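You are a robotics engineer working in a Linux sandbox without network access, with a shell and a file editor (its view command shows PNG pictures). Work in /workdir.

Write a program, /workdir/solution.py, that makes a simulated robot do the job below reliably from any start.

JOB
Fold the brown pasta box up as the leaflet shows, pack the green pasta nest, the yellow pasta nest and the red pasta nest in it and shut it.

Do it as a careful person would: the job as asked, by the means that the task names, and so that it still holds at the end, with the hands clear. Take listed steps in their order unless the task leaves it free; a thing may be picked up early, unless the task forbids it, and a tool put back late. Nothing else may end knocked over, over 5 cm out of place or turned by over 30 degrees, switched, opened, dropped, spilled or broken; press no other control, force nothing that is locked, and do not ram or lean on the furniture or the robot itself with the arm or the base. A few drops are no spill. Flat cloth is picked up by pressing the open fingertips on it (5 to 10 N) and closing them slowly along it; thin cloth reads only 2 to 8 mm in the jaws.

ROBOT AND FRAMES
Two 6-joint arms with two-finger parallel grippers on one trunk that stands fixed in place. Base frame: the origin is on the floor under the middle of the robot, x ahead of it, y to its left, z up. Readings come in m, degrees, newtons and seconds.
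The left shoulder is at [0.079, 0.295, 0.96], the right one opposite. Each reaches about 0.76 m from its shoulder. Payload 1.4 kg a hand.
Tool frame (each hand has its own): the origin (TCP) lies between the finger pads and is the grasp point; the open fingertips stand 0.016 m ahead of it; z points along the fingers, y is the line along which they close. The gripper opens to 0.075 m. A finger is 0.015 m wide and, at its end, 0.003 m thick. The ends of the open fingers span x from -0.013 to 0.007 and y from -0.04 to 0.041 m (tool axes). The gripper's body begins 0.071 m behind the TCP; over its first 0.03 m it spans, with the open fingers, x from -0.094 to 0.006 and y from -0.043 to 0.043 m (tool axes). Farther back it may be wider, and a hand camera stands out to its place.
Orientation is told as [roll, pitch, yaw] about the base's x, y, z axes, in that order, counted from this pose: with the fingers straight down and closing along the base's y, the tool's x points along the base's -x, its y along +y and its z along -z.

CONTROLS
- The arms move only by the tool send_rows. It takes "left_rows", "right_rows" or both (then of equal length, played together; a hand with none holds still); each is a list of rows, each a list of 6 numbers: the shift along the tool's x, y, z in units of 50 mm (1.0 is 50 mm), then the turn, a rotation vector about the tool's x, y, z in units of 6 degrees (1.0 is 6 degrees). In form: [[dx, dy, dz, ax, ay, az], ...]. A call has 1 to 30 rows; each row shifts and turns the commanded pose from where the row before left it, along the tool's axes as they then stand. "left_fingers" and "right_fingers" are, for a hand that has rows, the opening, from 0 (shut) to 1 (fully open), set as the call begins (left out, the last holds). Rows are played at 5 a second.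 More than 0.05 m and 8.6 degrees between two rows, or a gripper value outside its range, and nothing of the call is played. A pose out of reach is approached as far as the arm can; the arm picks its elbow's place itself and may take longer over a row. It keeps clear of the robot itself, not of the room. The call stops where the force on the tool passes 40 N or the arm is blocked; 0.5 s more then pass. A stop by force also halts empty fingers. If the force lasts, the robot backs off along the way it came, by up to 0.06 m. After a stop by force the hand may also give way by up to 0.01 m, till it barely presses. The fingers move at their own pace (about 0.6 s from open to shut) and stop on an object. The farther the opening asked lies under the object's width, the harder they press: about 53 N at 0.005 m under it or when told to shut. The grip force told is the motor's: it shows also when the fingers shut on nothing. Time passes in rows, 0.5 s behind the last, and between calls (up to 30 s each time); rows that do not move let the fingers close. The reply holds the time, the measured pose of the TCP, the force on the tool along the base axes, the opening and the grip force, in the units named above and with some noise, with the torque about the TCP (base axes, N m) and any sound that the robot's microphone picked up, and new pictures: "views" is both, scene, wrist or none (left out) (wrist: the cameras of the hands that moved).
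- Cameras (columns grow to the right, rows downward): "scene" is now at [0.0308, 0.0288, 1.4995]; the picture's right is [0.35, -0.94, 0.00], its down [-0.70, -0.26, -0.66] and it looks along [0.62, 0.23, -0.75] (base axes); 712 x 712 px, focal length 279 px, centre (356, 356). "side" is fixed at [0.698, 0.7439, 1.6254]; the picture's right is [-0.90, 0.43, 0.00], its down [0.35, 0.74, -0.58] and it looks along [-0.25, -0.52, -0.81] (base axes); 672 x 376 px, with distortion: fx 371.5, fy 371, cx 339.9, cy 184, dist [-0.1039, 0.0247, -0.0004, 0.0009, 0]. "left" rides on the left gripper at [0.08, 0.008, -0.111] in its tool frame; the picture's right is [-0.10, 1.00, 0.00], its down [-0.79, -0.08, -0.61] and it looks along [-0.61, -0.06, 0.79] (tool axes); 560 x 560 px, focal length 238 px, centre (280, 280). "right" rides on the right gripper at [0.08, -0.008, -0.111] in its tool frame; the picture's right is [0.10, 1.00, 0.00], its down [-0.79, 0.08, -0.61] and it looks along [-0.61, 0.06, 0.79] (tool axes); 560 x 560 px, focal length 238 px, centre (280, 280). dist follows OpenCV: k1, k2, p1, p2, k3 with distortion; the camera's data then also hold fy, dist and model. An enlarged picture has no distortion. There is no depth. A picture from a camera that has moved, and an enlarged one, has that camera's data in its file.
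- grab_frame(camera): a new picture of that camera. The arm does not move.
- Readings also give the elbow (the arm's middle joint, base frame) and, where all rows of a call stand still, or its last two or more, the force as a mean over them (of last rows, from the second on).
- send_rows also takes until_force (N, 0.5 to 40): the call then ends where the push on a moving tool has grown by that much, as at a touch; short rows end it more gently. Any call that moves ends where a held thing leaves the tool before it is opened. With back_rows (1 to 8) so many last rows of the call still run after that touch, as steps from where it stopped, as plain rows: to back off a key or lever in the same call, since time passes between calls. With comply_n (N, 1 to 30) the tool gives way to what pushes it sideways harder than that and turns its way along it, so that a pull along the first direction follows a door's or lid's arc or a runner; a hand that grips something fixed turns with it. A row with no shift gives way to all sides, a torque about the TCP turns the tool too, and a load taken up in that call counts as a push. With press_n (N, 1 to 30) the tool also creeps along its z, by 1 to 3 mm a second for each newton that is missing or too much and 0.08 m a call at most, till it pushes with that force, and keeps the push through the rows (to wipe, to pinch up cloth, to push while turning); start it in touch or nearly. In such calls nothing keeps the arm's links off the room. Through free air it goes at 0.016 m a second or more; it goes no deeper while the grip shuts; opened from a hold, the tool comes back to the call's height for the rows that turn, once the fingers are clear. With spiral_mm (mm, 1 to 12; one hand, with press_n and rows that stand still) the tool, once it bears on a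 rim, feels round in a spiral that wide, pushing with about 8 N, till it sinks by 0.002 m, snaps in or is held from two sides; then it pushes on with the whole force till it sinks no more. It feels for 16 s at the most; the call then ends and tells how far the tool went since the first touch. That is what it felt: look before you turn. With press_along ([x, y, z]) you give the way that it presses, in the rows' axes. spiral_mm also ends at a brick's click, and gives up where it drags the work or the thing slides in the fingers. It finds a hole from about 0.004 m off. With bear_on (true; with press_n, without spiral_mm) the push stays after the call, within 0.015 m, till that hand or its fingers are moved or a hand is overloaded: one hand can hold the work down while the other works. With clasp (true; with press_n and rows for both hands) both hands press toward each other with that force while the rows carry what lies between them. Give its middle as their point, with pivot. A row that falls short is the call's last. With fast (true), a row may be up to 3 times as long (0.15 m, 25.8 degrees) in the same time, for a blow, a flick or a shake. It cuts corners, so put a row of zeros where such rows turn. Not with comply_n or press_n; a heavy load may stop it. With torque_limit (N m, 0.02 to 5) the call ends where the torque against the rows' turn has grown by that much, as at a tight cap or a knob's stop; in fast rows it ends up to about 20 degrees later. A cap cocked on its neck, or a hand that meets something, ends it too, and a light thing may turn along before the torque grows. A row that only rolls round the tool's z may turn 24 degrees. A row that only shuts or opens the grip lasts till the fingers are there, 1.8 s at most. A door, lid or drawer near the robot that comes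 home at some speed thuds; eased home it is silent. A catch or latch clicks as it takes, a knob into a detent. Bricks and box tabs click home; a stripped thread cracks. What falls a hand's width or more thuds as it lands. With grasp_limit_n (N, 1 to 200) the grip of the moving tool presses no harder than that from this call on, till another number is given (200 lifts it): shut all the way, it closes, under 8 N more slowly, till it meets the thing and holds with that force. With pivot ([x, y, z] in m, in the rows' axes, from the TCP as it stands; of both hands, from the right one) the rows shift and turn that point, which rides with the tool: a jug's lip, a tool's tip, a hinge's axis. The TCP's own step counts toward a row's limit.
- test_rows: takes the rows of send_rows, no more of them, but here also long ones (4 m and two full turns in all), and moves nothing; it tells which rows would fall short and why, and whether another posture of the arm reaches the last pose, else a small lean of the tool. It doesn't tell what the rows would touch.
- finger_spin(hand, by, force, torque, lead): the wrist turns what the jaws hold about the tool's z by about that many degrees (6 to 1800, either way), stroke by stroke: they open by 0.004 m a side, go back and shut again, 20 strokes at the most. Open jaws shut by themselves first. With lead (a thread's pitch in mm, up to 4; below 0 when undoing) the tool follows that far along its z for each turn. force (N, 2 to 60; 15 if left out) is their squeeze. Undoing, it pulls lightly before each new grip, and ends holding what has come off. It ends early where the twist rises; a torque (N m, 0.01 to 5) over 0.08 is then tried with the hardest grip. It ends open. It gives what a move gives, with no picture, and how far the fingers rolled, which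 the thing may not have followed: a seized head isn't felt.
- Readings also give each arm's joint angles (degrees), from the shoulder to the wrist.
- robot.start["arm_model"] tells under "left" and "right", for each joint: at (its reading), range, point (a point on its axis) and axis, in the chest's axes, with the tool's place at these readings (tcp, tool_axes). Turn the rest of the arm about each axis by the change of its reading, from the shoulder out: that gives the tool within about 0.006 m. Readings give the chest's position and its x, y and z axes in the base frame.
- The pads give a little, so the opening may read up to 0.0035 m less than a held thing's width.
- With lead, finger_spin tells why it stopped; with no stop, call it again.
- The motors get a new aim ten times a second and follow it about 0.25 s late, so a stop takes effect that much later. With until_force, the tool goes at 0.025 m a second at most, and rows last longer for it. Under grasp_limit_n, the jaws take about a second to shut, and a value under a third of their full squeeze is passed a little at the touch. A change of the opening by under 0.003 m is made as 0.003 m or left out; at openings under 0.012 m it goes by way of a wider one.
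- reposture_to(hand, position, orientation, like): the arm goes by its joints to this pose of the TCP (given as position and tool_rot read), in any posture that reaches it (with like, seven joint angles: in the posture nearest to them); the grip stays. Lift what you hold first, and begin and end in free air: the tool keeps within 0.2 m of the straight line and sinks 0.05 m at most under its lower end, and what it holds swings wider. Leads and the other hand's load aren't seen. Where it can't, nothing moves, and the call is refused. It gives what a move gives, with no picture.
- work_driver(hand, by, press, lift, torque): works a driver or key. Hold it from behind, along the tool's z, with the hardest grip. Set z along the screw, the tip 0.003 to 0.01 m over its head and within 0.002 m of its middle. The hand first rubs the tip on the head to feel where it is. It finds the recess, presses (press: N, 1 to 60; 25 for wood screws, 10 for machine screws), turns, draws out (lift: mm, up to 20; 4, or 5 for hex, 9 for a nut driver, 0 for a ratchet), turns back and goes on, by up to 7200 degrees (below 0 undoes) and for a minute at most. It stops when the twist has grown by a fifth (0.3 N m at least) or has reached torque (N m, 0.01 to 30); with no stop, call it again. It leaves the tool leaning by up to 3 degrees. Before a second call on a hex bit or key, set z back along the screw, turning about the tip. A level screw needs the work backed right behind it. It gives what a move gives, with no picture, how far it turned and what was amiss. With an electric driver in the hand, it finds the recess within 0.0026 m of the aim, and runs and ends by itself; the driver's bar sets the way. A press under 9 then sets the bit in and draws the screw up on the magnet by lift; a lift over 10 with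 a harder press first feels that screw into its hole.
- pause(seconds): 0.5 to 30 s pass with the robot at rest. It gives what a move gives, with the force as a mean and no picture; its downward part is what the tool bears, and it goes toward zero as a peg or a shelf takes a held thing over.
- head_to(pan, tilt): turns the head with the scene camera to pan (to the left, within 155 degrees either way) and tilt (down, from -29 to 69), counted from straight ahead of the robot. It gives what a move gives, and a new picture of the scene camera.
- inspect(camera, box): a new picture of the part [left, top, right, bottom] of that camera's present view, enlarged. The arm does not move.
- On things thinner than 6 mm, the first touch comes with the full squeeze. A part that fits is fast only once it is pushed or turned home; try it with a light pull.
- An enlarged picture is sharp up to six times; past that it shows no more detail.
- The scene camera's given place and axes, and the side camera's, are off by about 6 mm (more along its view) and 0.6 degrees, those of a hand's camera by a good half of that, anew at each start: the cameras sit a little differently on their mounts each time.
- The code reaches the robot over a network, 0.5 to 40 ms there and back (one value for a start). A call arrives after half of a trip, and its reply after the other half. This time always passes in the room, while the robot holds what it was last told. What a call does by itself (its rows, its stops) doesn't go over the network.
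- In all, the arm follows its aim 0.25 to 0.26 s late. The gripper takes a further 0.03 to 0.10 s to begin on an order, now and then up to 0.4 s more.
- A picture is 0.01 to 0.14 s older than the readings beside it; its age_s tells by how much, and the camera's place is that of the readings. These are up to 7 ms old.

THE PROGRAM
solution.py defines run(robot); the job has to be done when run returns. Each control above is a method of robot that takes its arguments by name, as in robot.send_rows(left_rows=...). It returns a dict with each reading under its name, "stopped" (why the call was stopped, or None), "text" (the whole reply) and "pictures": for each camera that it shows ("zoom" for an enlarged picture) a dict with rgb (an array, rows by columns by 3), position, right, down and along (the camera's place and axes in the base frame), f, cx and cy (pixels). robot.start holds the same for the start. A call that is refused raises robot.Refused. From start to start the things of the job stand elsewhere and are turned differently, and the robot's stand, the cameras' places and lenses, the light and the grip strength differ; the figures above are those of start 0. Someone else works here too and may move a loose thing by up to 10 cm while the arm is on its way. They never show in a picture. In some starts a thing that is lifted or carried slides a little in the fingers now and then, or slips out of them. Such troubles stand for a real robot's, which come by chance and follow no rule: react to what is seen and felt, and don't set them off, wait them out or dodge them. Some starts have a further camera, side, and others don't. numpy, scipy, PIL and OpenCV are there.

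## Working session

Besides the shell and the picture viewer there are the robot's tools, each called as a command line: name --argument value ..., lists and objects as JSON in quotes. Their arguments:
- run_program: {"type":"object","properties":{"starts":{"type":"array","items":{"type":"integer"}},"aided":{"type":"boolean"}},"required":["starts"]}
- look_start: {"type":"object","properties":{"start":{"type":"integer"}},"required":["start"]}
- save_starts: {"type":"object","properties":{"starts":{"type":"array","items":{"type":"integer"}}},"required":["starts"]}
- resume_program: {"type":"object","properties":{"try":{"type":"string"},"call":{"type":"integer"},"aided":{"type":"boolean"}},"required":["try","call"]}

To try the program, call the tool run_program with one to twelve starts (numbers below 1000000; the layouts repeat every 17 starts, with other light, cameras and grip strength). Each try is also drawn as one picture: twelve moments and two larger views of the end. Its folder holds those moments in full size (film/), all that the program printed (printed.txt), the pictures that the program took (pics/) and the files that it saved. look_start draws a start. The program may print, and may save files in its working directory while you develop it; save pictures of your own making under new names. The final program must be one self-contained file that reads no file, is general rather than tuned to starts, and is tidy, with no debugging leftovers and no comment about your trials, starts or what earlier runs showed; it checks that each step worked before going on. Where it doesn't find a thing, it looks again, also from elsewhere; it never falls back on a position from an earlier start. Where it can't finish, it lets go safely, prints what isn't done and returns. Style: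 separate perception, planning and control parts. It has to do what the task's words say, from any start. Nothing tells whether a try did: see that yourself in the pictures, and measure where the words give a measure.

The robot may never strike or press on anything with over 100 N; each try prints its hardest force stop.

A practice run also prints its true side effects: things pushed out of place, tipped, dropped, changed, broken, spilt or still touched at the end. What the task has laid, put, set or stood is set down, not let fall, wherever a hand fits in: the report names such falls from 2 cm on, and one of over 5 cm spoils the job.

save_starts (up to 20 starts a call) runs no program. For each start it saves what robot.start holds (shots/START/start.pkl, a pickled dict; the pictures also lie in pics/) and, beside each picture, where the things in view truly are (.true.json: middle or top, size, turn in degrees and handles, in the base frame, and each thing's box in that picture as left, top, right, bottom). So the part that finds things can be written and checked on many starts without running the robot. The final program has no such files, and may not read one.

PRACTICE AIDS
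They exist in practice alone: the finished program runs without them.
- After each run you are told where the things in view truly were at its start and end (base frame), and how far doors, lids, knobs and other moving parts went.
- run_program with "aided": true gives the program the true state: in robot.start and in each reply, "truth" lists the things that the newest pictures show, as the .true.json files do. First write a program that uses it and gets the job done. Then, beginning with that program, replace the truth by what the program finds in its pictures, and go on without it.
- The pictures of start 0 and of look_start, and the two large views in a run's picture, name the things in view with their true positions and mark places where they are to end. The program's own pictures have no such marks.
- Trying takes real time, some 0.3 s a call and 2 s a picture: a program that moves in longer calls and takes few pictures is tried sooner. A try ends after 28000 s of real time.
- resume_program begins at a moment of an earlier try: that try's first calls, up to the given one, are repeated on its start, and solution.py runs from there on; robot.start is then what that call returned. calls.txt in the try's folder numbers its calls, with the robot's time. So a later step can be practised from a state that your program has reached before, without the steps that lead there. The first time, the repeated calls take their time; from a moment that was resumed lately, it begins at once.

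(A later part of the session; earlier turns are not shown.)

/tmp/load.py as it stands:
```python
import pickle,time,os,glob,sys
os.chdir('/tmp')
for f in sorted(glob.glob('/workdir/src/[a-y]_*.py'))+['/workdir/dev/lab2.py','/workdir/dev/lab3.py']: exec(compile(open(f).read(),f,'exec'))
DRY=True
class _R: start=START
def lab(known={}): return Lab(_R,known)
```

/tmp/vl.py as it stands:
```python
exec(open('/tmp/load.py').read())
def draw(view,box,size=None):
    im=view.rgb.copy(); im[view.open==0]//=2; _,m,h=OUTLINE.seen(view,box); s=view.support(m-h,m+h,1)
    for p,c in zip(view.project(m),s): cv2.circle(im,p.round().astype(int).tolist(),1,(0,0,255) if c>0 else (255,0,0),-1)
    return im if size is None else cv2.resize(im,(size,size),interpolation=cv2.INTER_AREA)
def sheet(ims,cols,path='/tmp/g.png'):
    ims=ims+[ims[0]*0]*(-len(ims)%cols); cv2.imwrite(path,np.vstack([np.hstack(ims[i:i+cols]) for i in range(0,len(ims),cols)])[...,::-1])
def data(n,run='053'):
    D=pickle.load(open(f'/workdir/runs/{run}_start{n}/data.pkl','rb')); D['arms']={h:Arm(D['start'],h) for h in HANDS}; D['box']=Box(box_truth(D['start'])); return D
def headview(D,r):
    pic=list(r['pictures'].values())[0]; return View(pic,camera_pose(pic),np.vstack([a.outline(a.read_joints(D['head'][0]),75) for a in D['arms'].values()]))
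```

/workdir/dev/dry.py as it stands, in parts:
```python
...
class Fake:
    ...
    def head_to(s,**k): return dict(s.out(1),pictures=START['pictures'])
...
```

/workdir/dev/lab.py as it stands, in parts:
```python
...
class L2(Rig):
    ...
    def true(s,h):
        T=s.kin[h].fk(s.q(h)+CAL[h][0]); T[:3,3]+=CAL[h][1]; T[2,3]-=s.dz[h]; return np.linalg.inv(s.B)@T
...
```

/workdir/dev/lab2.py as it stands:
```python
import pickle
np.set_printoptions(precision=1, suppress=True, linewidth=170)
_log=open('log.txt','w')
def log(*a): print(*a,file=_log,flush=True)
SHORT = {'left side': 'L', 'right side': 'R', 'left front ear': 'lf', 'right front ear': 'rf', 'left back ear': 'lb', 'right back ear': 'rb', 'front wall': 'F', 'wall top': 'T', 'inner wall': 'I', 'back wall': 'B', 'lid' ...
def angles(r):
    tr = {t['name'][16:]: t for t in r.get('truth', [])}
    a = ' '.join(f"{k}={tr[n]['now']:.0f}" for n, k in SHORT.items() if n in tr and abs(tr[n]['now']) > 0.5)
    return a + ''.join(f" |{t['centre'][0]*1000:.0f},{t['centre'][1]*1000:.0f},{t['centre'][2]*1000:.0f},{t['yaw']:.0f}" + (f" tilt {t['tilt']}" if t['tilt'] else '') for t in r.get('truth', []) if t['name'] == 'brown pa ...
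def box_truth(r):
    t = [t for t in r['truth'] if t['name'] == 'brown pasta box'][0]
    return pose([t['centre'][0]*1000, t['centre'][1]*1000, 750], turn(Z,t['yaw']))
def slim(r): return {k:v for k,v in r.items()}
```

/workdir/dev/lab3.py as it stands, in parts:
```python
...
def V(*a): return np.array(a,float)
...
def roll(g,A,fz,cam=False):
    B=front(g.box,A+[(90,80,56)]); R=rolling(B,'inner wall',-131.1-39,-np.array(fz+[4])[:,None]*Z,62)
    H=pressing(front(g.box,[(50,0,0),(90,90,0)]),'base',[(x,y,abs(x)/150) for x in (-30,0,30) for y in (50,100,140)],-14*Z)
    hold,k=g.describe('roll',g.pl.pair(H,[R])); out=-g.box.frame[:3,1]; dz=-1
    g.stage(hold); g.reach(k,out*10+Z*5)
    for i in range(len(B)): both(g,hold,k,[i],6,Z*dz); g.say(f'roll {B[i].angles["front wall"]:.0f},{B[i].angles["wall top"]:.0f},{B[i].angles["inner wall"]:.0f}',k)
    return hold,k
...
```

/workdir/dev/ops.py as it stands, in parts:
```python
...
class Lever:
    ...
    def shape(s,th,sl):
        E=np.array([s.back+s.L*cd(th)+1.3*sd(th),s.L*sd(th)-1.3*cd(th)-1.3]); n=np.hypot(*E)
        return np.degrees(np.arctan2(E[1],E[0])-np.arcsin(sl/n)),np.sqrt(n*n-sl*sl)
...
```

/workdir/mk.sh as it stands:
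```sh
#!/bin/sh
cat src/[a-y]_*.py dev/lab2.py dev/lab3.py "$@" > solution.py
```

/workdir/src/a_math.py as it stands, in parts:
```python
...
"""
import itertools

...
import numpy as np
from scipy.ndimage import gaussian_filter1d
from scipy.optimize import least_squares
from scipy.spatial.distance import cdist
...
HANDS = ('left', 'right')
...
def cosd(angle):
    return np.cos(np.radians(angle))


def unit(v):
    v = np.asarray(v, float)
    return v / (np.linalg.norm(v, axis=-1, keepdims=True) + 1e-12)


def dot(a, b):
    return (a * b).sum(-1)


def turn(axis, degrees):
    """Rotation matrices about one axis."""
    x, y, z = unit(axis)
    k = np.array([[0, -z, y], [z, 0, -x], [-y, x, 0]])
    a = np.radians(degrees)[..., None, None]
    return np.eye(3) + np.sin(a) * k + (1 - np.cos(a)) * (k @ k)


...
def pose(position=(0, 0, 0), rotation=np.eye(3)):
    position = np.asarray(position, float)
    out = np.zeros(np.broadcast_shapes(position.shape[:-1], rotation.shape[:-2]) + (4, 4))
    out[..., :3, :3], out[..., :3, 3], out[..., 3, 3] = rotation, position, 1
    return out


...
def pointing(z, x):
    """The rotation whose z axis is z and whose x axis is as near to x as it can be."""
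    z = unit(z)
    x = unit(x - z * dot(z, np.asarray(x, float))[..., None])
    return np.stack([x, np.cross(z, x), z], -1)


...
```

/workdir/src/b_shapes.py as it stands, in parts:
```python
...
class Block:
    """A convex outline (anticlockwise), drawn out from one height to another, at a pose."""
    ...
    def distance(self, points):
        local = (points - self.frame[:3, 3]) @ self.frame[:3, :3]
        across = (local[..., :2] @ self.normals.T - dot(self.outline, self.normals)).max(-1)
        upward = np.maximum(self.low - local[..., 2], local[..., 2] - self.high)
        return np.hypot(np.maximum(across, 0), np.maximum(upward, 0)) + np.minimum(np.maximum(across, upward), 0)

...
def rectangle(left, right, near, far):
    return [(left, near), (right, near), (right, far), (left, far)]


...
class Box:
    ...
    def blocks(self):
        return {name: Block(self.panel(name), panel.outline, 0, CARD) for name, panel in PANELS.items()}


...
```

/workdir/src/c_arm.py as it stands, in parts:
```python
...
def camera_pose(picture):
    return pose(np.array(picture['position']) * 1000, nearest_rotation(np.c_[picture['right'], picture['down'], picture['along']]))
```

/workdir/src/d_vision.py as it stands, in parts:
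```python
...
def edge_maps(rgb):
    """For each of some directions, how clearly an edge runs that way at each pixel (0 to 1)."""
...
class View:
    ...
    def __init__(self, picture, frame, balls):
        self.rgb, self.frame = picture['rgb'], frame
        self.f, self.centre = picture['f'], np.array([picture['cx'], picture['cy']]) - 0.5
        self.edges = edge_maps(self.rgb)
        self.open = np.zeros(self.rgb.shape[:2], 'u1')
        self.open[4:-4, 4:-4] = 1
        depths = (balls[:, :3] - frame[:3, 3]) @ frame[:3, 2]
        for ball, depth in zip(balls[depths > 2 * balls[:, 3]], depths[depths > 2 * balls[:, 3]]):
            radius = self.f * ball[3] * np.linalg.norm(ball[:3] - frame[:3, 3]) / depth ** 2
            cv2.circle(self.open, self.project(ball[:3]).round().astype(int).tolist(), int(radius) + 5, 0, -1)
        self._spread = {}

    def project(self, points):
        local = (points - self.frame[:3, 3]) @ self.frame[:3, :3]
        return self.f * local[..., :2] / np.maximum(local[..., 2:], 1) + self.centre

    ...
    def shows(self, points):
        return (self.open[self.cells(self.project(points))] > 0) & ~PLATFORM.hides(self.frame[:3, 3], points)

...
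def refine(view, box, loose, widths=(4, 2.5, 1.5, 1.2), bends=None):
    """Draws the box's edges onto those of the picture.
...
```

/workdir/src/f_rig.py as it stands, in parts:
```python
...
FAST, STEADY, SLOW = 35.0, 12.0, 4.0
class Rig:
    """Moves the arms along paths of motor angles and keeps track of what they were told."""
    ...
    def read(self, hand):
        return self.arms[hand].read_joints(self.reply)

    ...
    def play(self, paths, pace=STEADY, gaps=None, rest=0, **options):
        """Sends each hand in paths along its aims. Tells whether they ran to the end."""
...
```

```bash
cd /workdir; for r in 022 023; do echo "== $r"; cat runs/${r}_start9/log.txt | sed -E 's/ \|[0-9,]*$//' | cut -c1-135 | head -32; done; echo == 045;  cat runs/045_start9/log.txt | sed -E 's/ (L|R|lf|rf|T|I|lb|rb|F)=[0-9]+ / /g;s/ (L|R|lf|rf|T|I|lb|rb|F)=[0-9]+ / /g;s/ (L|R|lf|rf|T|I|lb|rb|F)=[0-9]+ / /g; s/ \|[0-9,]*$//' | grep -v STATE | cut -c1-120 | head -60
```

```text
== 022
PLAN left side left 0.16 at [20. 45.  3.] z [ -8. -28. -96.] x [-51.  84. -21.]
PLAN left side right 0.00 at [-139.   -0.   -0.] z [   0.    0. -100.] x [   0. -100.    0.]
PLAN left side right 0.06 at [-138.   -0.    1.] z [ 27.  21. -94.] x [-6. 98. 20.]
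plan s 1.5
hold l p=20.0,50.6,-0.4 F=-0,2,-21/27 g=0 
down dz=-3.1 r p=-147.8,3.3,-3.2 F=1,-1,-6/5 g=0 
edge r p=-140.6,1.9,-2.9 F=9,-1,-5/2 g=0 
load r p=-144.8,1.1,-3.3 F=18,-1,-6/-2 g=0 
lift r p=-145.5,1.0,-1.0 F=18,-2,-3/-2 g=0 L=4
lift r p=-143.2,0.7,7.4 F=20,-2,-3/-4 g=0 L=13
lift r p=-137.7,0.0,22.7 F=20,-2,-4/0 g=0 L=33
off r p=-142.1,-1.3,20.0 F=-0,0,0/-0 g=0 L=12
ready r p=-141.9,0.3,-2.0 F=0,-0,1/2 g=0 L=12
fold r p=-139.9,-0.7,-1.9 F=11,2,-4/0 g=0 L=12
fold r p=-108.2,0.8,34.5 F=10,1,-3/-2 g=0 L=71
fold r p=-77.8,-2.3,45.2 F=1,1,-3/1 g=0 L=42
fold r p=-55.7,-3.4,23.8 F=1,0,-2/1 g=0 L=42
wait r p=-55.5,-3.4,23.8 F=1,0,-2/1 g=0 L=42
wait r p=-55.3,-3.4,23.8 F=1,0,-2/1 g=0 L=42
rest r p=-113.0,0.1,33.4 F=-0,-1,2/-2 g=0 L=42
STATE 63.6 {'left side': 42} [393.  68.] 45
PLAN right side right 0.34 at [-20.  45.   3.] z [ 47. -13. -87.] x [-26. -97.  -0.]
PLAN right side left 0.00 at [139.   0.  -0.] z [   0.    0. -100.] x [ -0. 100.   0.]
PLAN right side left 0.40 at [139.   0.   1.] z [   0.    0. -100.] x [ -0. 100.   0.]
plan s 0.4
hold r p=-22.6,44.3,-3.6 F=-2,2,-21/27 g=0 L=42
down dz=-1.8 l p=145.5,-0.3,-1.8 F=-1,1,-7/10 g=0 L=42
edge l p=140.6,-0.8,-1.8 F=-9,0,-5/6 g=0 L=42
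load l p=142.6,-0.7,-1.2 F=-18,1,-5/10 g=0 L=42
lift l p=142.4,-1.4,-2.1 F=-18,0,1/2 g=0 L=42
lift l p=141.4,-1.9,2.8 F=-19,0,5/-2 g=0 L=42 R=6
lift l p=136.8,-3.0,18.9 F=-21,0,1/1 g=0 L=42 R=25
== 023
PLAN left side left 0.34 at [50.  0.  3.] z [  -6.   -6. -100.] x [ -0. 100.  -6.]
PLAN left side right 0.00 at [-139.    0.   -0.] z [   0.    0. -100.] x [   0. -100.    0.]
PLAN left side right 0.05 at [-138.   -0.    1.] z [ 28.  -0. -96.] x [  0. 100.   0.]
PLAN left side right 0.29 at [-129.    0.   13.] z [ 14.   0. -99.] x [   0. -100.    0.]
hold l p=48.8,4.3,0.5 F=-0,1,-22/28 g=0 L=42 R=79 rf=-1 rb=-1
set r p=-70.0,0.6,21.7 F=6,-0,-7/5 g=0 L=135 R=79 rf=-1 rb=-1
wait r p=-69.8,0.7,21.7 F=6,-0,-7/3 g=0 L=135 R=79 lf=-1 rf=-1 lb=-1 rb=-1
rest r p=-122.4,-1.0,20.9 F=0,-0,-0/-2 g=0 L=77 R=79 lf=-1 rf=-1 lb=-1 rb=-1
STATE 144.8 {'right side': 79, 'right front ear': -1, 'right back ear': -1, 'left side': 77, 'left front ear': -1, 'left back ear': -1}
PLAN left front ear left 0.08 at [45. 40.  3.] z [  -2.   -8. -100.] x [-50.  86.  -6.]
PLAN left front ear right 0.10 at [ -97. -115.   17.] z [ 23.   6. -97.] x [24. 96. 12.]
PLAN left front ear right 0.04 at [ -69. -109.   19.] z [  -5.    5. -100.] x [26. 97.  3.]
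hold l p=44.8,41.3,1.0 F=0,1,-10/14 g=0 L=77 R=79 lf=-1 rf=-1 lb=-1 rb=-1
ear r p=-72.7,-111.5,19.9 F=2,1,-1/1 g=0 L=83 R=79 lf=37 rf=-1 lb=-1 rb=-1
ear r p=-60.1,-101.4,18.7 F=1,2,-3/2 g=0 L=82 R=79 lf=59 rf=-1 lb=-1 rb=-1
ear r p=-51.2,-86.6,18.1 F=0,2,-3/1 g=0 L=80 R=79 lf=80 rf=-1 lb=-1 rb=-1
rest r p=-77.8,-113.9,13.0 F=-0,-1,3/-2 g=0 L=77 R=79 lf=38 rf=-1 lb=-1 rb=-1
ear r p=-52.4,-74.5,19.3 F=0,2,-2/0 g=0 L=78 R=79 lf=95 rf=-1 lb=-1 rb=-1
ear r p=-55.9,-56.0,16.2 F=0,1,0/-1 g=0 L=78 R=79 lf=119 rf=-1 lb=-1 rb=-1
ear r p=-69.3,-39.9,15.4 F=-1,0,2/-2 g=0 L=73 R=79 lf=144 rf=-1 lb=-1 rb=-1
wait r p=-70.0,-39.6,15.1 F=-1,0,2/-1 g=0 L=73 R=79 lf=144 rf=-1 lb=-1 rb=-1
rest r p=-51.8,-92.9,19.6 F=0,1,-2/-0 g=0 L=73 R=79 lf=82 rf=-1 lb=-1 rb=-1
STATE 175.0 {'right side': 79, 'right front ear': -1, 'right back ear': -1, 'left side': 73, 'left front ear': 82, 'left back ear': -1}
PLAN slide left 0.01 at [-0. 30.  3.] z [  -6.   -6. -100.] x [100.  -0.  -6.]
slid l p=10.3,89.9,1.0 F=-3,9,0/10 g=0 L=73 R=79 lf=82 rf=-1 lb=-1 rb=-1
STATE 189.2 {'right side': 79, 'right front ear': -1, 'right back ear': -1, 'left side': 73, 'left front ear': 82, 'left back ear': -1}
PLAN right front ear right 0.29 at [-45.   0.   3.] z [ 47.  13. -87.] x [-40. -85. -34.]
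PLAN right front ear left 0.27 at [  99. -115.   16.] z [  -6.   -4. -100.] x [-96. -27.   7.]
PLAN right front ear left 0.10 at [  68. -109.   19.] z [  -6.   -4. -100.] x [56. 83. -7.]
hold r p=-47.5,-1.6,0.4 F=0,0,-11/15 g=0 L=73 R=79 lf=82 rf=-1 lb=-1 rb=-1
ear l p=73.6,-111.2,13.4 F=-1,2,2/-1 g=0 L=73 R=93 lf=82 rf=38 lb=-1 rb=-1
ear l p=61.5,-103.8,13.2 F=-1,3,1/-1 g=0 L=73 R=92 lf=82 rf=60 lb=-1 rb=-1
== 045
PLAN back right 0.30 at [  0. -40.   3.] z [ 34.  34. -87.] x [  6. -94. -34.]
PLAN back left 0.16 at [  0. 301.   8.] z [-21. -49. -85.] x [-92. -20.  34.]
hold r p=-5.6,-38.9,-2.4 F=0,-0,-14/19 g=0 P=23
ready l p=-1.0,317.2,7.0 F=1,1,2/2 g=0 P=23
raise l p=-1.9,304.1,7.2 F=-1,-2,-1/4 g=0 P=22
raise l p=-1.2,286.1,74.7 F=0,-0,2/-3 g=0 B=10 D=9 P=28
raise l p=0.4,258.2,121.0 F=1,-1,2/-4 g=0 B=19 D=14 P=31
raise l p=-0.6,212.7,166.9 F=0,0,1/-4 g=0 B=36 D=14 P=30
raise l p=-1.2,159.2,198.0 F=0,-2,-1/-1 g=0 B=53 D=14 P=30
raise l p=-1.8,80.2,216.0 F=-1,-0,-1/-1 g=0 B=77 D=12 P=27
raise l p=-0.4,-2.3,199.8 F=-0,-1,-2/-2 g=0 B=91 D=23 P=27
rest l p=1.2,207.8,195.5 F=-0,1,1/1 g=0 B=36 D=6 P=24
PLAN lay left 0.01 at [ -0. 148.  62.] z [  -6.   -6. -100.] x [70. 70. -9.]
laid l p=-2.0,170.7,1.6 F=0,0,-3/3 g=0 D=1 P=23
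rest l p=1.4,150.1,75.7 F=-0,-0,2/-1 g=0 B=3 D=3
PLAN left wing left 0.36 at [ 50. 229.  16.] z [ -8. -28. -96.] x [-51.  84. -21.]
PLAN left wing right 0.00 at [-126.  210.    0.] z [-24.  -0. -97.] x [  0. 100.  -0.]
PLAN left wing right 0.23 at [-125.  210.    1.] z [ 25.  41. -88.] x [-11.  91.  39.]
PLAN left wing right 0.06 at [-119.  210.   13.] z [ 14.  21. -97.] x [-3. 98. 21.]
hold l p=49.6,234.0,0.6 F=-1,1,-22/24 g=0 B=3 D=1 P=23 |504,19,758,45 tilt 4
down dz=-4.1 r p=-134.3,202.7,-4.1 F=-0,2,-8/7 g=0 B=3 D=1 P=23 |504,19,758,45 tilt 4
edge r p=-131.4,202.8,-4.0 F=9,2,-6/2 g=0 B=3 D=1 P=23 |504,19,758,45 tilt 4
load r p=-134.8,202.6,-3.1 F=20,2,-9/2 g=0 B=3 D=1 P=23 |504,19,758,45 tilt 4
lift r p=-127.5,202.4,18.8 F=20,3,-7/1 g=0 B=3 D=1 P=23 lw=34 |504,19,758,45 tilt 4
off slip=3 r p=-132.7,207.7,13.0 F=-0,0,-0/-1 g=0 B=3 D=1 P=23 lw=14 |504,19,758,45 tilt 4
ready r p=-132.0,207.9,-2.3 F=2,4,-5/4 g=0 B=3 D=1 P=23 lw=14 |504,19,758,45 tilt 4
break r p=-127.4,206.6,-3.8 F=14,4,-5/5 g=0 B=3 D=1 P=23 lw=13 |504,19,758,45 tilt 4
break r p=-98.7,205.8,27.5 F=12,5,-5/-4 g=0 B=3 D=1 P=23 lw=75 |504,19,758,45 tilt 4
break r p=-85.4,204.8,33.9 F=7,3,-4/2 g=0 B=3 D=1 P=23 lw=93 |504,19,758,45 tilt 4
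set r p=-59.8,209.1,7.5 F=3,-0,-5/4 g=0 B=3 D=1 P=23 lw=163 |504,19,758,45 tilt 4
wait r p=-59.7,209.0,7.4 F=3,-0,-5/5 g=0 B=3 D=1 P=23 lw=163 |504,19,758,45 tilt 4
rest r p=-111.3,208.8,12.9 F=0,-1,2/-2 g=0 B=3 D=1 P=23 lw=95 |504,19,758,45 tilt 4
PLAN right wing right 0.36 at [-20. 229.  17.] z [ 47. -13. -87.] x [-26. -97.  -0.]
PLAN right wing left 0.00 at [126. 210.   0.] z [ 24.   0. -97.] x [ -0. 100.  -0.]
PLAN right wing left 0.40 at [126. 210.   1.] z [   0.    0. -100.] x [ -0. 100.   0.]
PLAN right wing left 0.01 at [119. 210.  13.] z [-14.  -0. -99.] x [ -0. 100.   0.]
hold r p=-23.7,224.4,-3.5 F=-2,2,-22/27 g=0 B=4 D=2 P=23 lw=95 |504,20,761,45 tilt 6
down dz=-1.8 l p=132.9,210.7,-1.8 F=1,0,-8/9 g=0 B=4 D=2 P=23 lw=95 |504,20,761,45 tilt 6
edge l p=127.2,209.3,-1.6 F=-9,0,-4/4 g=0 B=4 D=2 P=23 lw=95 |504,20,761,45 tilt 6
load l p=129.5,208.2,-0.8 F=-19,1,-6/7 g=0 B=4 D=2 P=23 lw=95 |504,20,761,45 tilt 6
lift l p=125.1,208.4,15.2 F=-21,0,1/0 g=0 B=4 D=2 P=23 lw=95 rw=25 |504,20,761,45 tilt 6
off slip=0 l p=131.9,207.8,19.3 F=1,1,-3/0 g=0 B=4 D=2 P=23 lw=95 rw=7 |504,20,761,45 tilt 6
ready l p=132.7,209.5,2.6 F=-0,0,-4/1 g=0 B=4 D=2 P=23 lw=95 rw=7 |504,20,761,45 tilt 6
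break l p=127.4,212.2,-1.0 F=-11,-1,-1/3 g=0 B=4 D=2 P=23 lw=95 rw=6 |504,20,761,45 tilt 6
break l p=120.6,212.1,19.7 F=-14,-1,1/-0 g=0 B=4 D=2 P=23 lw=95 rw=39 |504,19,761,45 tilt 6
break l p=102.5,212.8,33.0 F=-10,-1,-3/5 g=0 B=4 D=2 P=23 lw=95 rw=71 |504,19,761,45 tilt 6
set l p=64.9,211.4,11.3 F=-5,-0,-6/5 g=0 B=4 D=2 P=23 lw=95 rw=154 |504,19,761,45 tilt 6
wait l p=64.4,211.9,10.7 F=-5,-0,-5/4 g=0 B=4 D=2 P=23 lw=95 rw=156 |504,19,761,45 tilt 6
rest l p=112.1,210.5,22.1 F=-1,0,-3/0 g=0 B=4 D=2 P=23 lw=95 rw=90 |504,19,761,45 tilt 6
PLAN flap right 0.32 at [ -0. 160.  10.] z [ 28.   8. -96.] x [-84.  51. -21.]
PLAN flap left 0.15 at [ -0. 306.   4.] z [ -0. -28. -96.] x [-87. -48.  14.]
hold r p=-1.7,156.8,-0.4 F=-1,0,-19/22 g=0 B=4 D=2 P=23 lw=95 rw=90 |504,19,762,45 tilt 6
ready l p=0.9,313.8,4.5 F=-5,-10,-21/2 g=0 B=4 D=2 P=23 lw=95 rw=90 |504,19,762,45 tilt 6
break l p=0.4,304.5,4.7 F=-2,-8,-10/-3 g=0 B=4 D=2 P=23 lw=95 rw=90 |504,19,762,45 tilt 6
break l p=0.5,284.5,28.3 F=0,-4,1/-5 g=0 B=4 D=2 P=67 lw=95 rw=90 |504,19,762,45 tilt 6
break l p=0.5,261.8,29.5 F=-3,-9,-12/1 g=0 B=4 D=2 P=107 lw=95 rw=90 |504,19,762,45 tilt 6
rest l p=0.2,306.5,22.3 F=-0,-1,-1/2 g=0 B=4 D=2 P=52 lw=95 rw=90 |504,19,762,45 tilt 6
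PLAN back right 0.43 at [  0. -25.   3.] z [ 47.  13. -87.] x [-78.  52. -34.]
PLAN back left 0.00 at [  0. 269.  84.] z [  0. -50. -87.] x [-100.   -0.    0.]
hold r p=-3.5,-27.0,-2.5 F=-1,0,-15/17 g=0 B=4 D=3 P=52 rw=90
```

```bash
cd /workdir; cat > /tmp/t6.py <<'E'
exec(open('/tmp/vl.py').read())
ims=[]
for n in (2,3,4,7,8,9,10,11,13,14,15,16):
    S=pickle.load(open(f'/workdir/shots/{n}/start.pkl','rb')); pic=S['pictures']['scene']
    if n in (2,3,10,14): pic=data(n)['head'][0]['pictures']['scene']
    fr=camera_pose(pic); x,y=np.mgrid[1300:100:-3,700:-700:-3]; P=np.dstack([x,y,0*x+750]); L=(P-fr[:3,3])@fr[:3,:3]; uv=(pic['f']*L[...,:2]/L[...,2:]+[pic['cx'],pic['cy']]).astype('f4')
    im=cv2.remap(pic['rgb'],uv[...,0],uv[...,1],cv2.INTER_LINEAR); cv2.putText(im,str(n),(5,25),0,0.8,(255,0,0),2); ims.append(cv2.resize(im,(400,343)))
sheet(ims,4)
E
python3 /tmp/t6.py; python3 -c "
import json
for n in (0,3,9):
  print([(t['name'],t.get('centre',t.get('top')),t.get('size'),t.get('yaw')) for t in json.load(open(f'/workdir/shots/{n}/pics/000_scene.true.json'))['things'] if 'box ' not in t['name']])"
```

```text
[('brown pasta box', [0.428, 0.175, 0.751], [0.183, 0.153, 0.003], 45.0), ('green pasta nest', [0.567, -0.109, 0.771], [0.054, 0.054, 0.024], -49.0), ('yellow pasta nest', [0.636, -0.05, 0.771], [0.054, 0.054, 0.024], 1.0), ('red pasta nest', [0.704, 0.008, 0.771], [0.054, 0.054, 0.024], 51.0)]
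[('brown pasta box', [0.476, 0.171, 0.751], [0.183, 0.153, 0.003], 0.0), ('green pasta nest', [0.352, -0.139, 0.771], [0.054, 0.054, 0.024], -95.0), ('yellow pasta nest', [0.442, -0.148, 0.771], [0.054, 0.054, 0.024], -45.0), ('red pasta nest', [0.531, -0.156, 0.771], [0.054, 0.054, 0.024], 5.0), ('pasta board', [0.442, -0.148, 0.754], [0.11, 0.28, 0.009], -95.0)]
[('brown pasta box', [0.392, 0.069, 0.751], [0.183, 0.153, 0.003], 45.0), ('green pasta nest', [0.655, -0.325, 0.771], [0.054, 0.054, 0.024], 47.0), ('yellow pasta nest', [0.589, -0.264, 0.771], [0.054, 0.054, 0.024], 97.0), ('red pasta nest', [0.523, -0.202, 0.771], [0.054, 0.054, 0.024], 147.0), ('pasta board', [0.589, -0.264, 0.754], [0.11, 0.28, 0.009], 47.0)]
```

View /tmp/g.png

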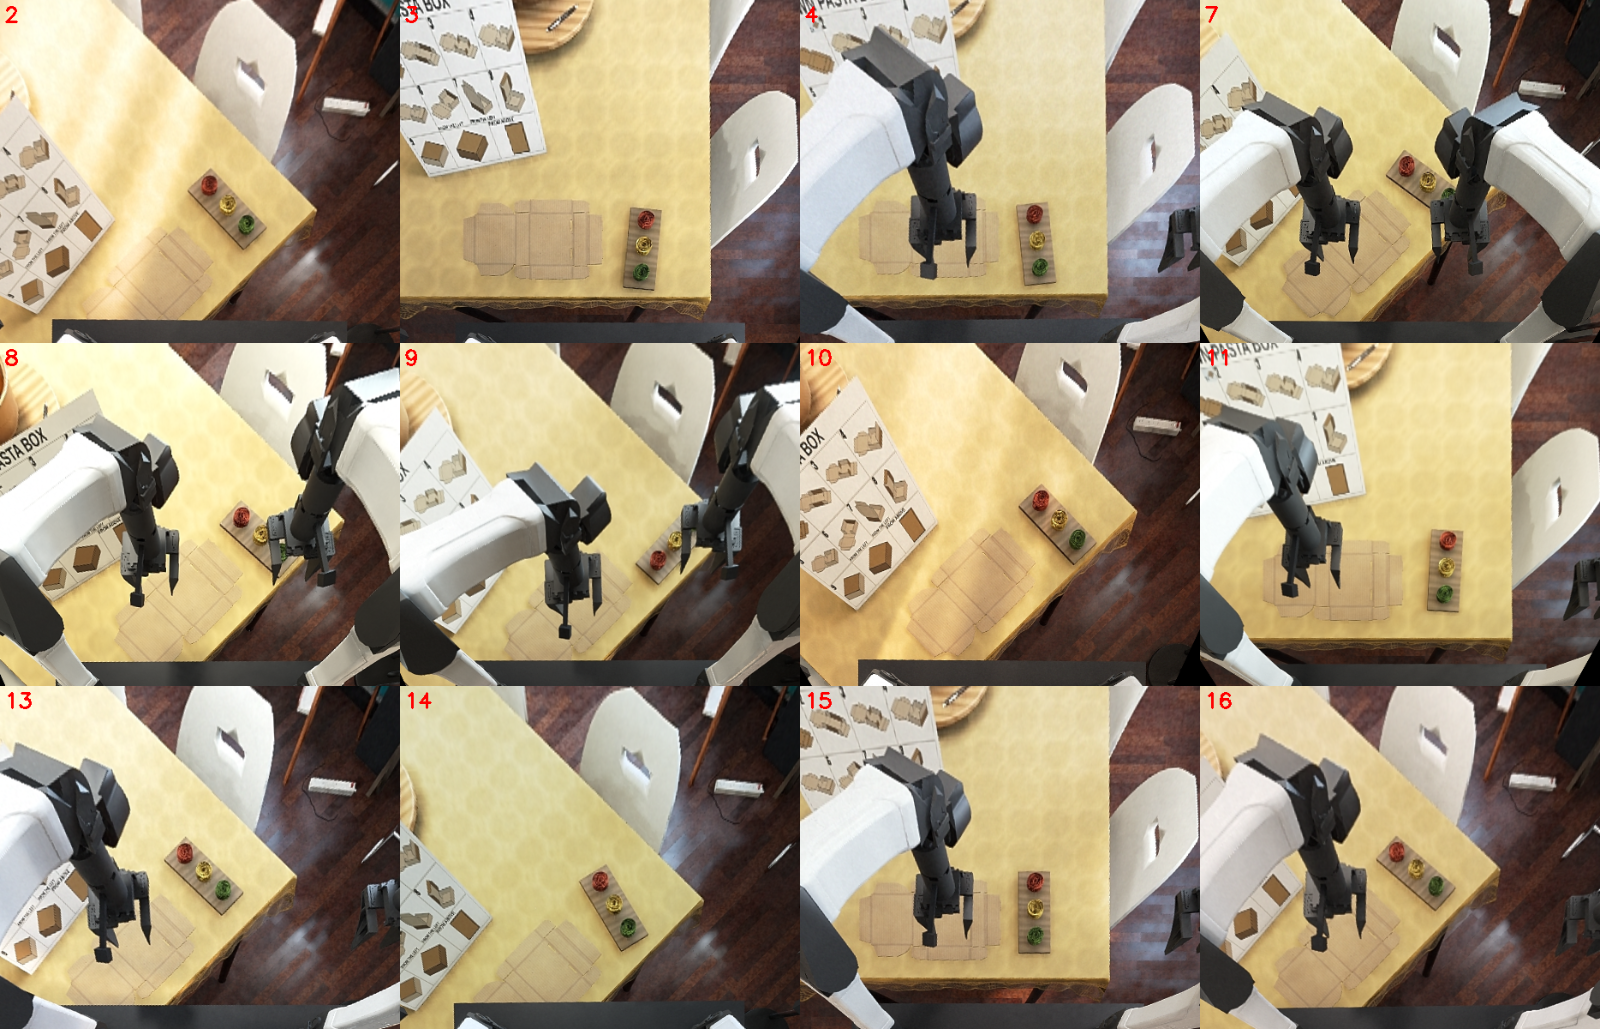

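```bash
cd /workdir; python3 - <<'E'
s=open('src/d_vision.py').read()
s=s.replace('''        self.edges = edge_maps(self.rgb)
''','').replace('''    def project(self, points):''','''    @functools.cached_property
    def edges(self):
        return edge_maps(self.rgb)

    def project(self, points):''',1)
open('src/d_vision.py','w').write(s)
s=open('src/a_math.py').read().replace('import itertools','import functools\nimport itertools').replace('from scipy.ndimage import gaussian_filter1d\n','')
open('src/a_math.py','w').write(s)
E
cat > src/d_w_table.py <<'E'


# ======================================================================================
# Perception: the table and the nests
# ======================================================================================

NEST_RADIUS, NEST_HEIGHT, BOARD = 27.0, 24.0, 9.0
NEST_HUES = {'green': 88, 'yellow': 44, 'red': 8}


class Chart:
    """What a picture shows of a level plane, as seen from straight above, scale mm to a cell."""

    def __init__(self, view, centre, reach, scale):
        self.corner, self.scale = centre - [reach, reach, 0], scale
        self.points = self.at(np.moveaxis(np.mgrid[:int(2 * reach / scale), :int(2 * reach / scale)], 0, -1))
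        self.rgb = cv2.remap(view.rgb, view.project(self.points).astype('f4'), None, cv2.INTER_LINEAR)
        self.shown = view.shows(self.points.reshape(-1, 3)).reshape(self.rgb.shape[:2])
        logs = cv2.GaussianBlur(np.log(self.rgb.astype('f4') + 12), (0, 0), 0.7)
        self.slopes = np.array(np.gradient(logs, axis=(0, 1)))

    def at(self, cells):
        return self.corner + self.scale * np.concatenate([cells, 0 * cells[..., :1]], -1)

    def cells(self, points):
        cells = np.clip(np.round((points - self.corner)[..., :2] / self.scale), 0, len(self.rgb) - 1).astype(int)
        return cells[..., 0], cells[..., 1]

    def hull(self, mask):
        """The corners of the convex outline of the cells, anticlockwise."""
        ring = cv2.convexHull(np.argwhere(mask).astype('i4'))
        return self.at(cv2.approxPolyDP(ring, 6 / self.scale, True)[:, 0].astype(float))


def disc(radius):
    return cv2.getStructuringElement(cv2.MORPH_ELLIPSE, (2 * int(radius) + 1,) * 2)


def patches(mask, least):
    count, labels, stats, _ = cv2.connectedComponentsWithStats(mask.astype('u1'), connectivity=4)
    return [labels == i for i in np.argsort(-stats[:, 4]) if i and stats[i, 4] >= least]


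class Table:
    """The bare part of the table, which is the smooth area round the box, and the things that stand beside it."""

    def __init__(self, view, box):
        self.height = box.frame[2, 3]
        self.chart = chart = Chart(view, np.array([550, 0, self.height]), 760, 3.0)
        blank = np.min([block.distance(chart.points) for block in box.blocks().values()], 0)
        sharp = cv2.morphologyEx((np.square(chart.slopes).mean(-1).sum(0) > 0.035 ** 2).astype('u1'), cv2.MORPH_CLOSE, disc(4))
        smooth = cv2.morphologyEx(((sharp == 0) & chart.shown | (blank < 14)).astype('u1'), cv2.MORPH_OPEN, disc(4))
        bare = next(patch for patch in patches(smooth, 1) if patch[chart.cells(box.frame[:3, 3])])
        self.top = Block(np.eye(4), chart.hull(bare)[:, :2], -1000, 2000)
        rest = cv2.morphologyEx((~bare & chart.shown).astype('u1'), cv2.MORPH_OPEN, disc(5)) > 0
        white = (chart.rgb.min(-1) > 0.72 * chart.rgb.max(-1)) & (chart.rgb[..., 1] > 0.7 * np.median(chart.rgb[bare, 1]))
        inside = self.top.distance(chart.points) < -12
        self.low, self.tall = [], []
        for patch in patches(cv2.morphologyEx((rest & white).astype('u1'), cv2.MORPH_CLOSE, disc(5)), 3000):
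            if (patch & inside).sum() > 600:
                self.tall.append(self._stand(chart.hull(patch), box.frame[:3, 3]))
        for patch in patches(rest & inside, 150):
            if white[patch].mean() < 0.4:
                self.low.append(Block(pose(self.height * Z), chart.hull(cv2.erode(patch.astype('u1'), disc(1)))[:, :2], 0, BOARD + NEST_HEIGHT))

    @staticmethod
    def _stand(ring, seen_from):
        """A card that leans back from the side of its outline that faces the box."""
        runs = np.roll(ring, -1, 0) - ring
        first = np.argmax(dot(np.cross(runs, Z), unit(seen_from - ring.mean(0))))
        frame = pose(ring[first], pointing(Z, runs[first]) @ turn(X, -22))
        return Block(frame, rectangle(-10, np.linalg.norm(runs[first]) + 10, 0, 200), -80, 310)

    def things(self):
        return self.low + self.tall

    def floor(self, point):
        """The height of what a thing at the point stands on."""
        wide = [block for block in self.low if np.ptp(block.outline, axis=0).max() > 150]
        return self.height + BOARD * any(block.distance(np.r_[point[:2], self.height + 1]) < -8 for block in wide)


def find_nests(view, centre, reach):
    """The middles of the nests' tops, by colour, taken to lie at the height of centre."""
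    chart = Chart(view, centre, reach, 1.0)
    down, right = chart.slopes.mean(-1) * cv2.erode(chart.shown.astype('u1'), disc(2))
    strength = np.hypot(down, right) ** 2 + 0.05 ** 2
    v, u = np.mgrid[-28:29, -28:29]
    ring = ((np.hypot(u, v) > 5) & (np.hypot(u, v) < NEST_RADIUS)).astype('f4')
    ring /= ring.sum()
    angles = 2 * np.arctan2(u, v)
    rings = (cv2.filter2D((down ** 2 - right ** 2) / strength, -1, ring * np.cos(angles))
             + cv2.filter2D(2 * down * right / strength, -1, ring * np.sin(angles)))
    found = {}
    for row, column in sorted(np.argwhere((rings == cv2.dilate(rings, disc(30))) & (rings > 0.2)), key=lambda cell: rings[tuple(cell)]):
        near = np.linalg.norm(chart.points - chart.points[row, column], axis=-1) < NEST_RADIUS - 4
        hue, saturation, _ = cv2.cvtColor(chart.rgb[near & chart.shown].mean(0).astype('f4')[None, None], cv2.COLOR_RGB2HSV)[0, 0]
        if saturation > 0.25:
            found[min(NEST_HUES, key=lambda name: -cosd(hue - NEST_HUES[name]))] = chart.points[row, column], rings[row, column], hue, saturation
    return found
E
cat > /tmp/t7.py <<'E'
exec(open('/tmp/vl.py').read())
ims=[]
for n in (2,3,0,10,14):
    D=data(n); v=headview(D,D['head'][0]); b=refine(v,D['box'],(10,10,.1,.01,.01,2),(4,3,2,1.2))[0]; t=time.time(); T=Table(v,b); im=T.chart.rgb.copy(); t=time.time()-t
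    pts=T.chart.points+[0,0,2]
    for bl,c in [(T.top,(0,0,255))]+[(x,(255,0,0)) for x in T.low]+[(x,(0,160,0)) for x in T.tall]: im[np.abs(bl.distance(pts)+1)<2]=c
    ims.append(im[::-1,::-1])
    v=headview(D,D['head'][2]); t1=time.time(); N=find_nests(v,V(500,-100,783),400); tr={t['name'].split()[0]:V(*t['centre'])*1000 for t in D['start']['truth'] if 'nest' in t['name']}
    print(n,round(t,1),round(time.time()-t1,1),len(T.low),len(T.tall),[(k,(x[0]-tr[k])[:2].round().tolist(),round(float(x[1]),2),round(x[2]),round(float(x[3]),2)) for k,x in N.items()])
ims.append(cv2.resize(v.rgb,ims[0].shape[:2])); sheet(ims,3)
E
python3 /tmp/t7.py
```

```text
2 0.4 0.3 4 1 [('yellow', [-2.0, -2.0], 0.63, 42, 0.61), ('red', [-2.0, -3.0], 0.61, 11, 0.7), ('green', [-3.0, -3.0], 0.67, 81, 0.52)]
3 0.3 0.3 1 1 [('yellow', [-16.0, 1.0], 0.61, 44, 0.55), ('red', [-18.0, 0.0], 0.59, 10, 0.65), ('green', [-15.0, 0.0], 0.61, 89, 0.48)]
0 0.3 0.3 3 1 [('yellow', [3.0, 8.0], 0.63, 43, 0.6), ('red', [3.0, 9.0], 0.62, 10, 0.68), ('green', [4.0, 7.0], 0.65, 86, 0.51)]
10 0.3 0.3 1 1 [('red', [1.0, -10.0], 0.6, 10, 0.71), ('yellow', [0.0, -8.0], 0.6, 39, 0.61), ('green', [0.0, -7.0], 0.62, 78, 0.53)]
14 0.3 0.3 1 1 [('yellow', [12.0, 7.0], 0.59, 44, 0.58), ('red', [12.0, 6.0], 0.62, 10, 0.66), ('green', [11.0, 6.0], 0.64, 87, 0.5)]
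```

View /tmp/g.png

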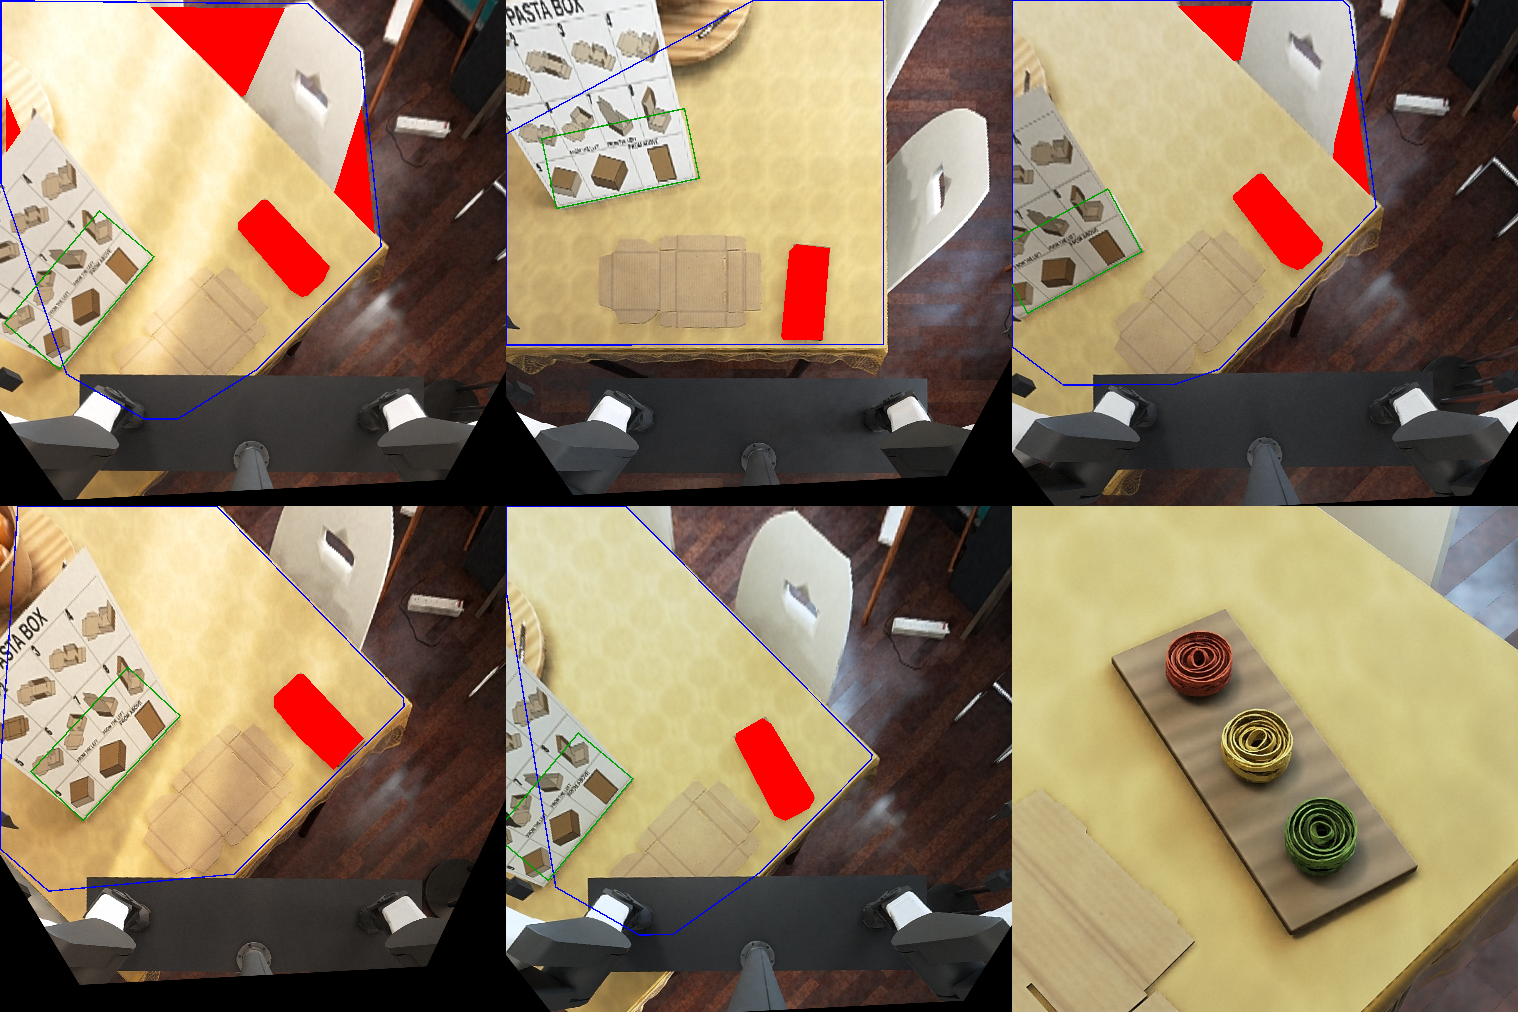

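```bash
cd /workdir
cat > dev/collect2.py <<'E'
def run(robot):
    g=Rig(robot,robot.start)
    out={'start':{k:v for k,v in robot.start.items() if k!='pictures'}|{'pictures':{h:{k:v for k,v in robot.start['pictures'][h].items() if k!='rgb'} for h in HANDS}},'views':[],'head':[]}
    g.play({h:g.arms[h].REST for h in HANDS},FAST)
    out['head'].append(robot.head_to(pan=3,tilt=56))
    pickle.dump(out,open('data.pkl','wb'))
E
./mk.sh dev/collect2.py
```

```text
(no output)
```

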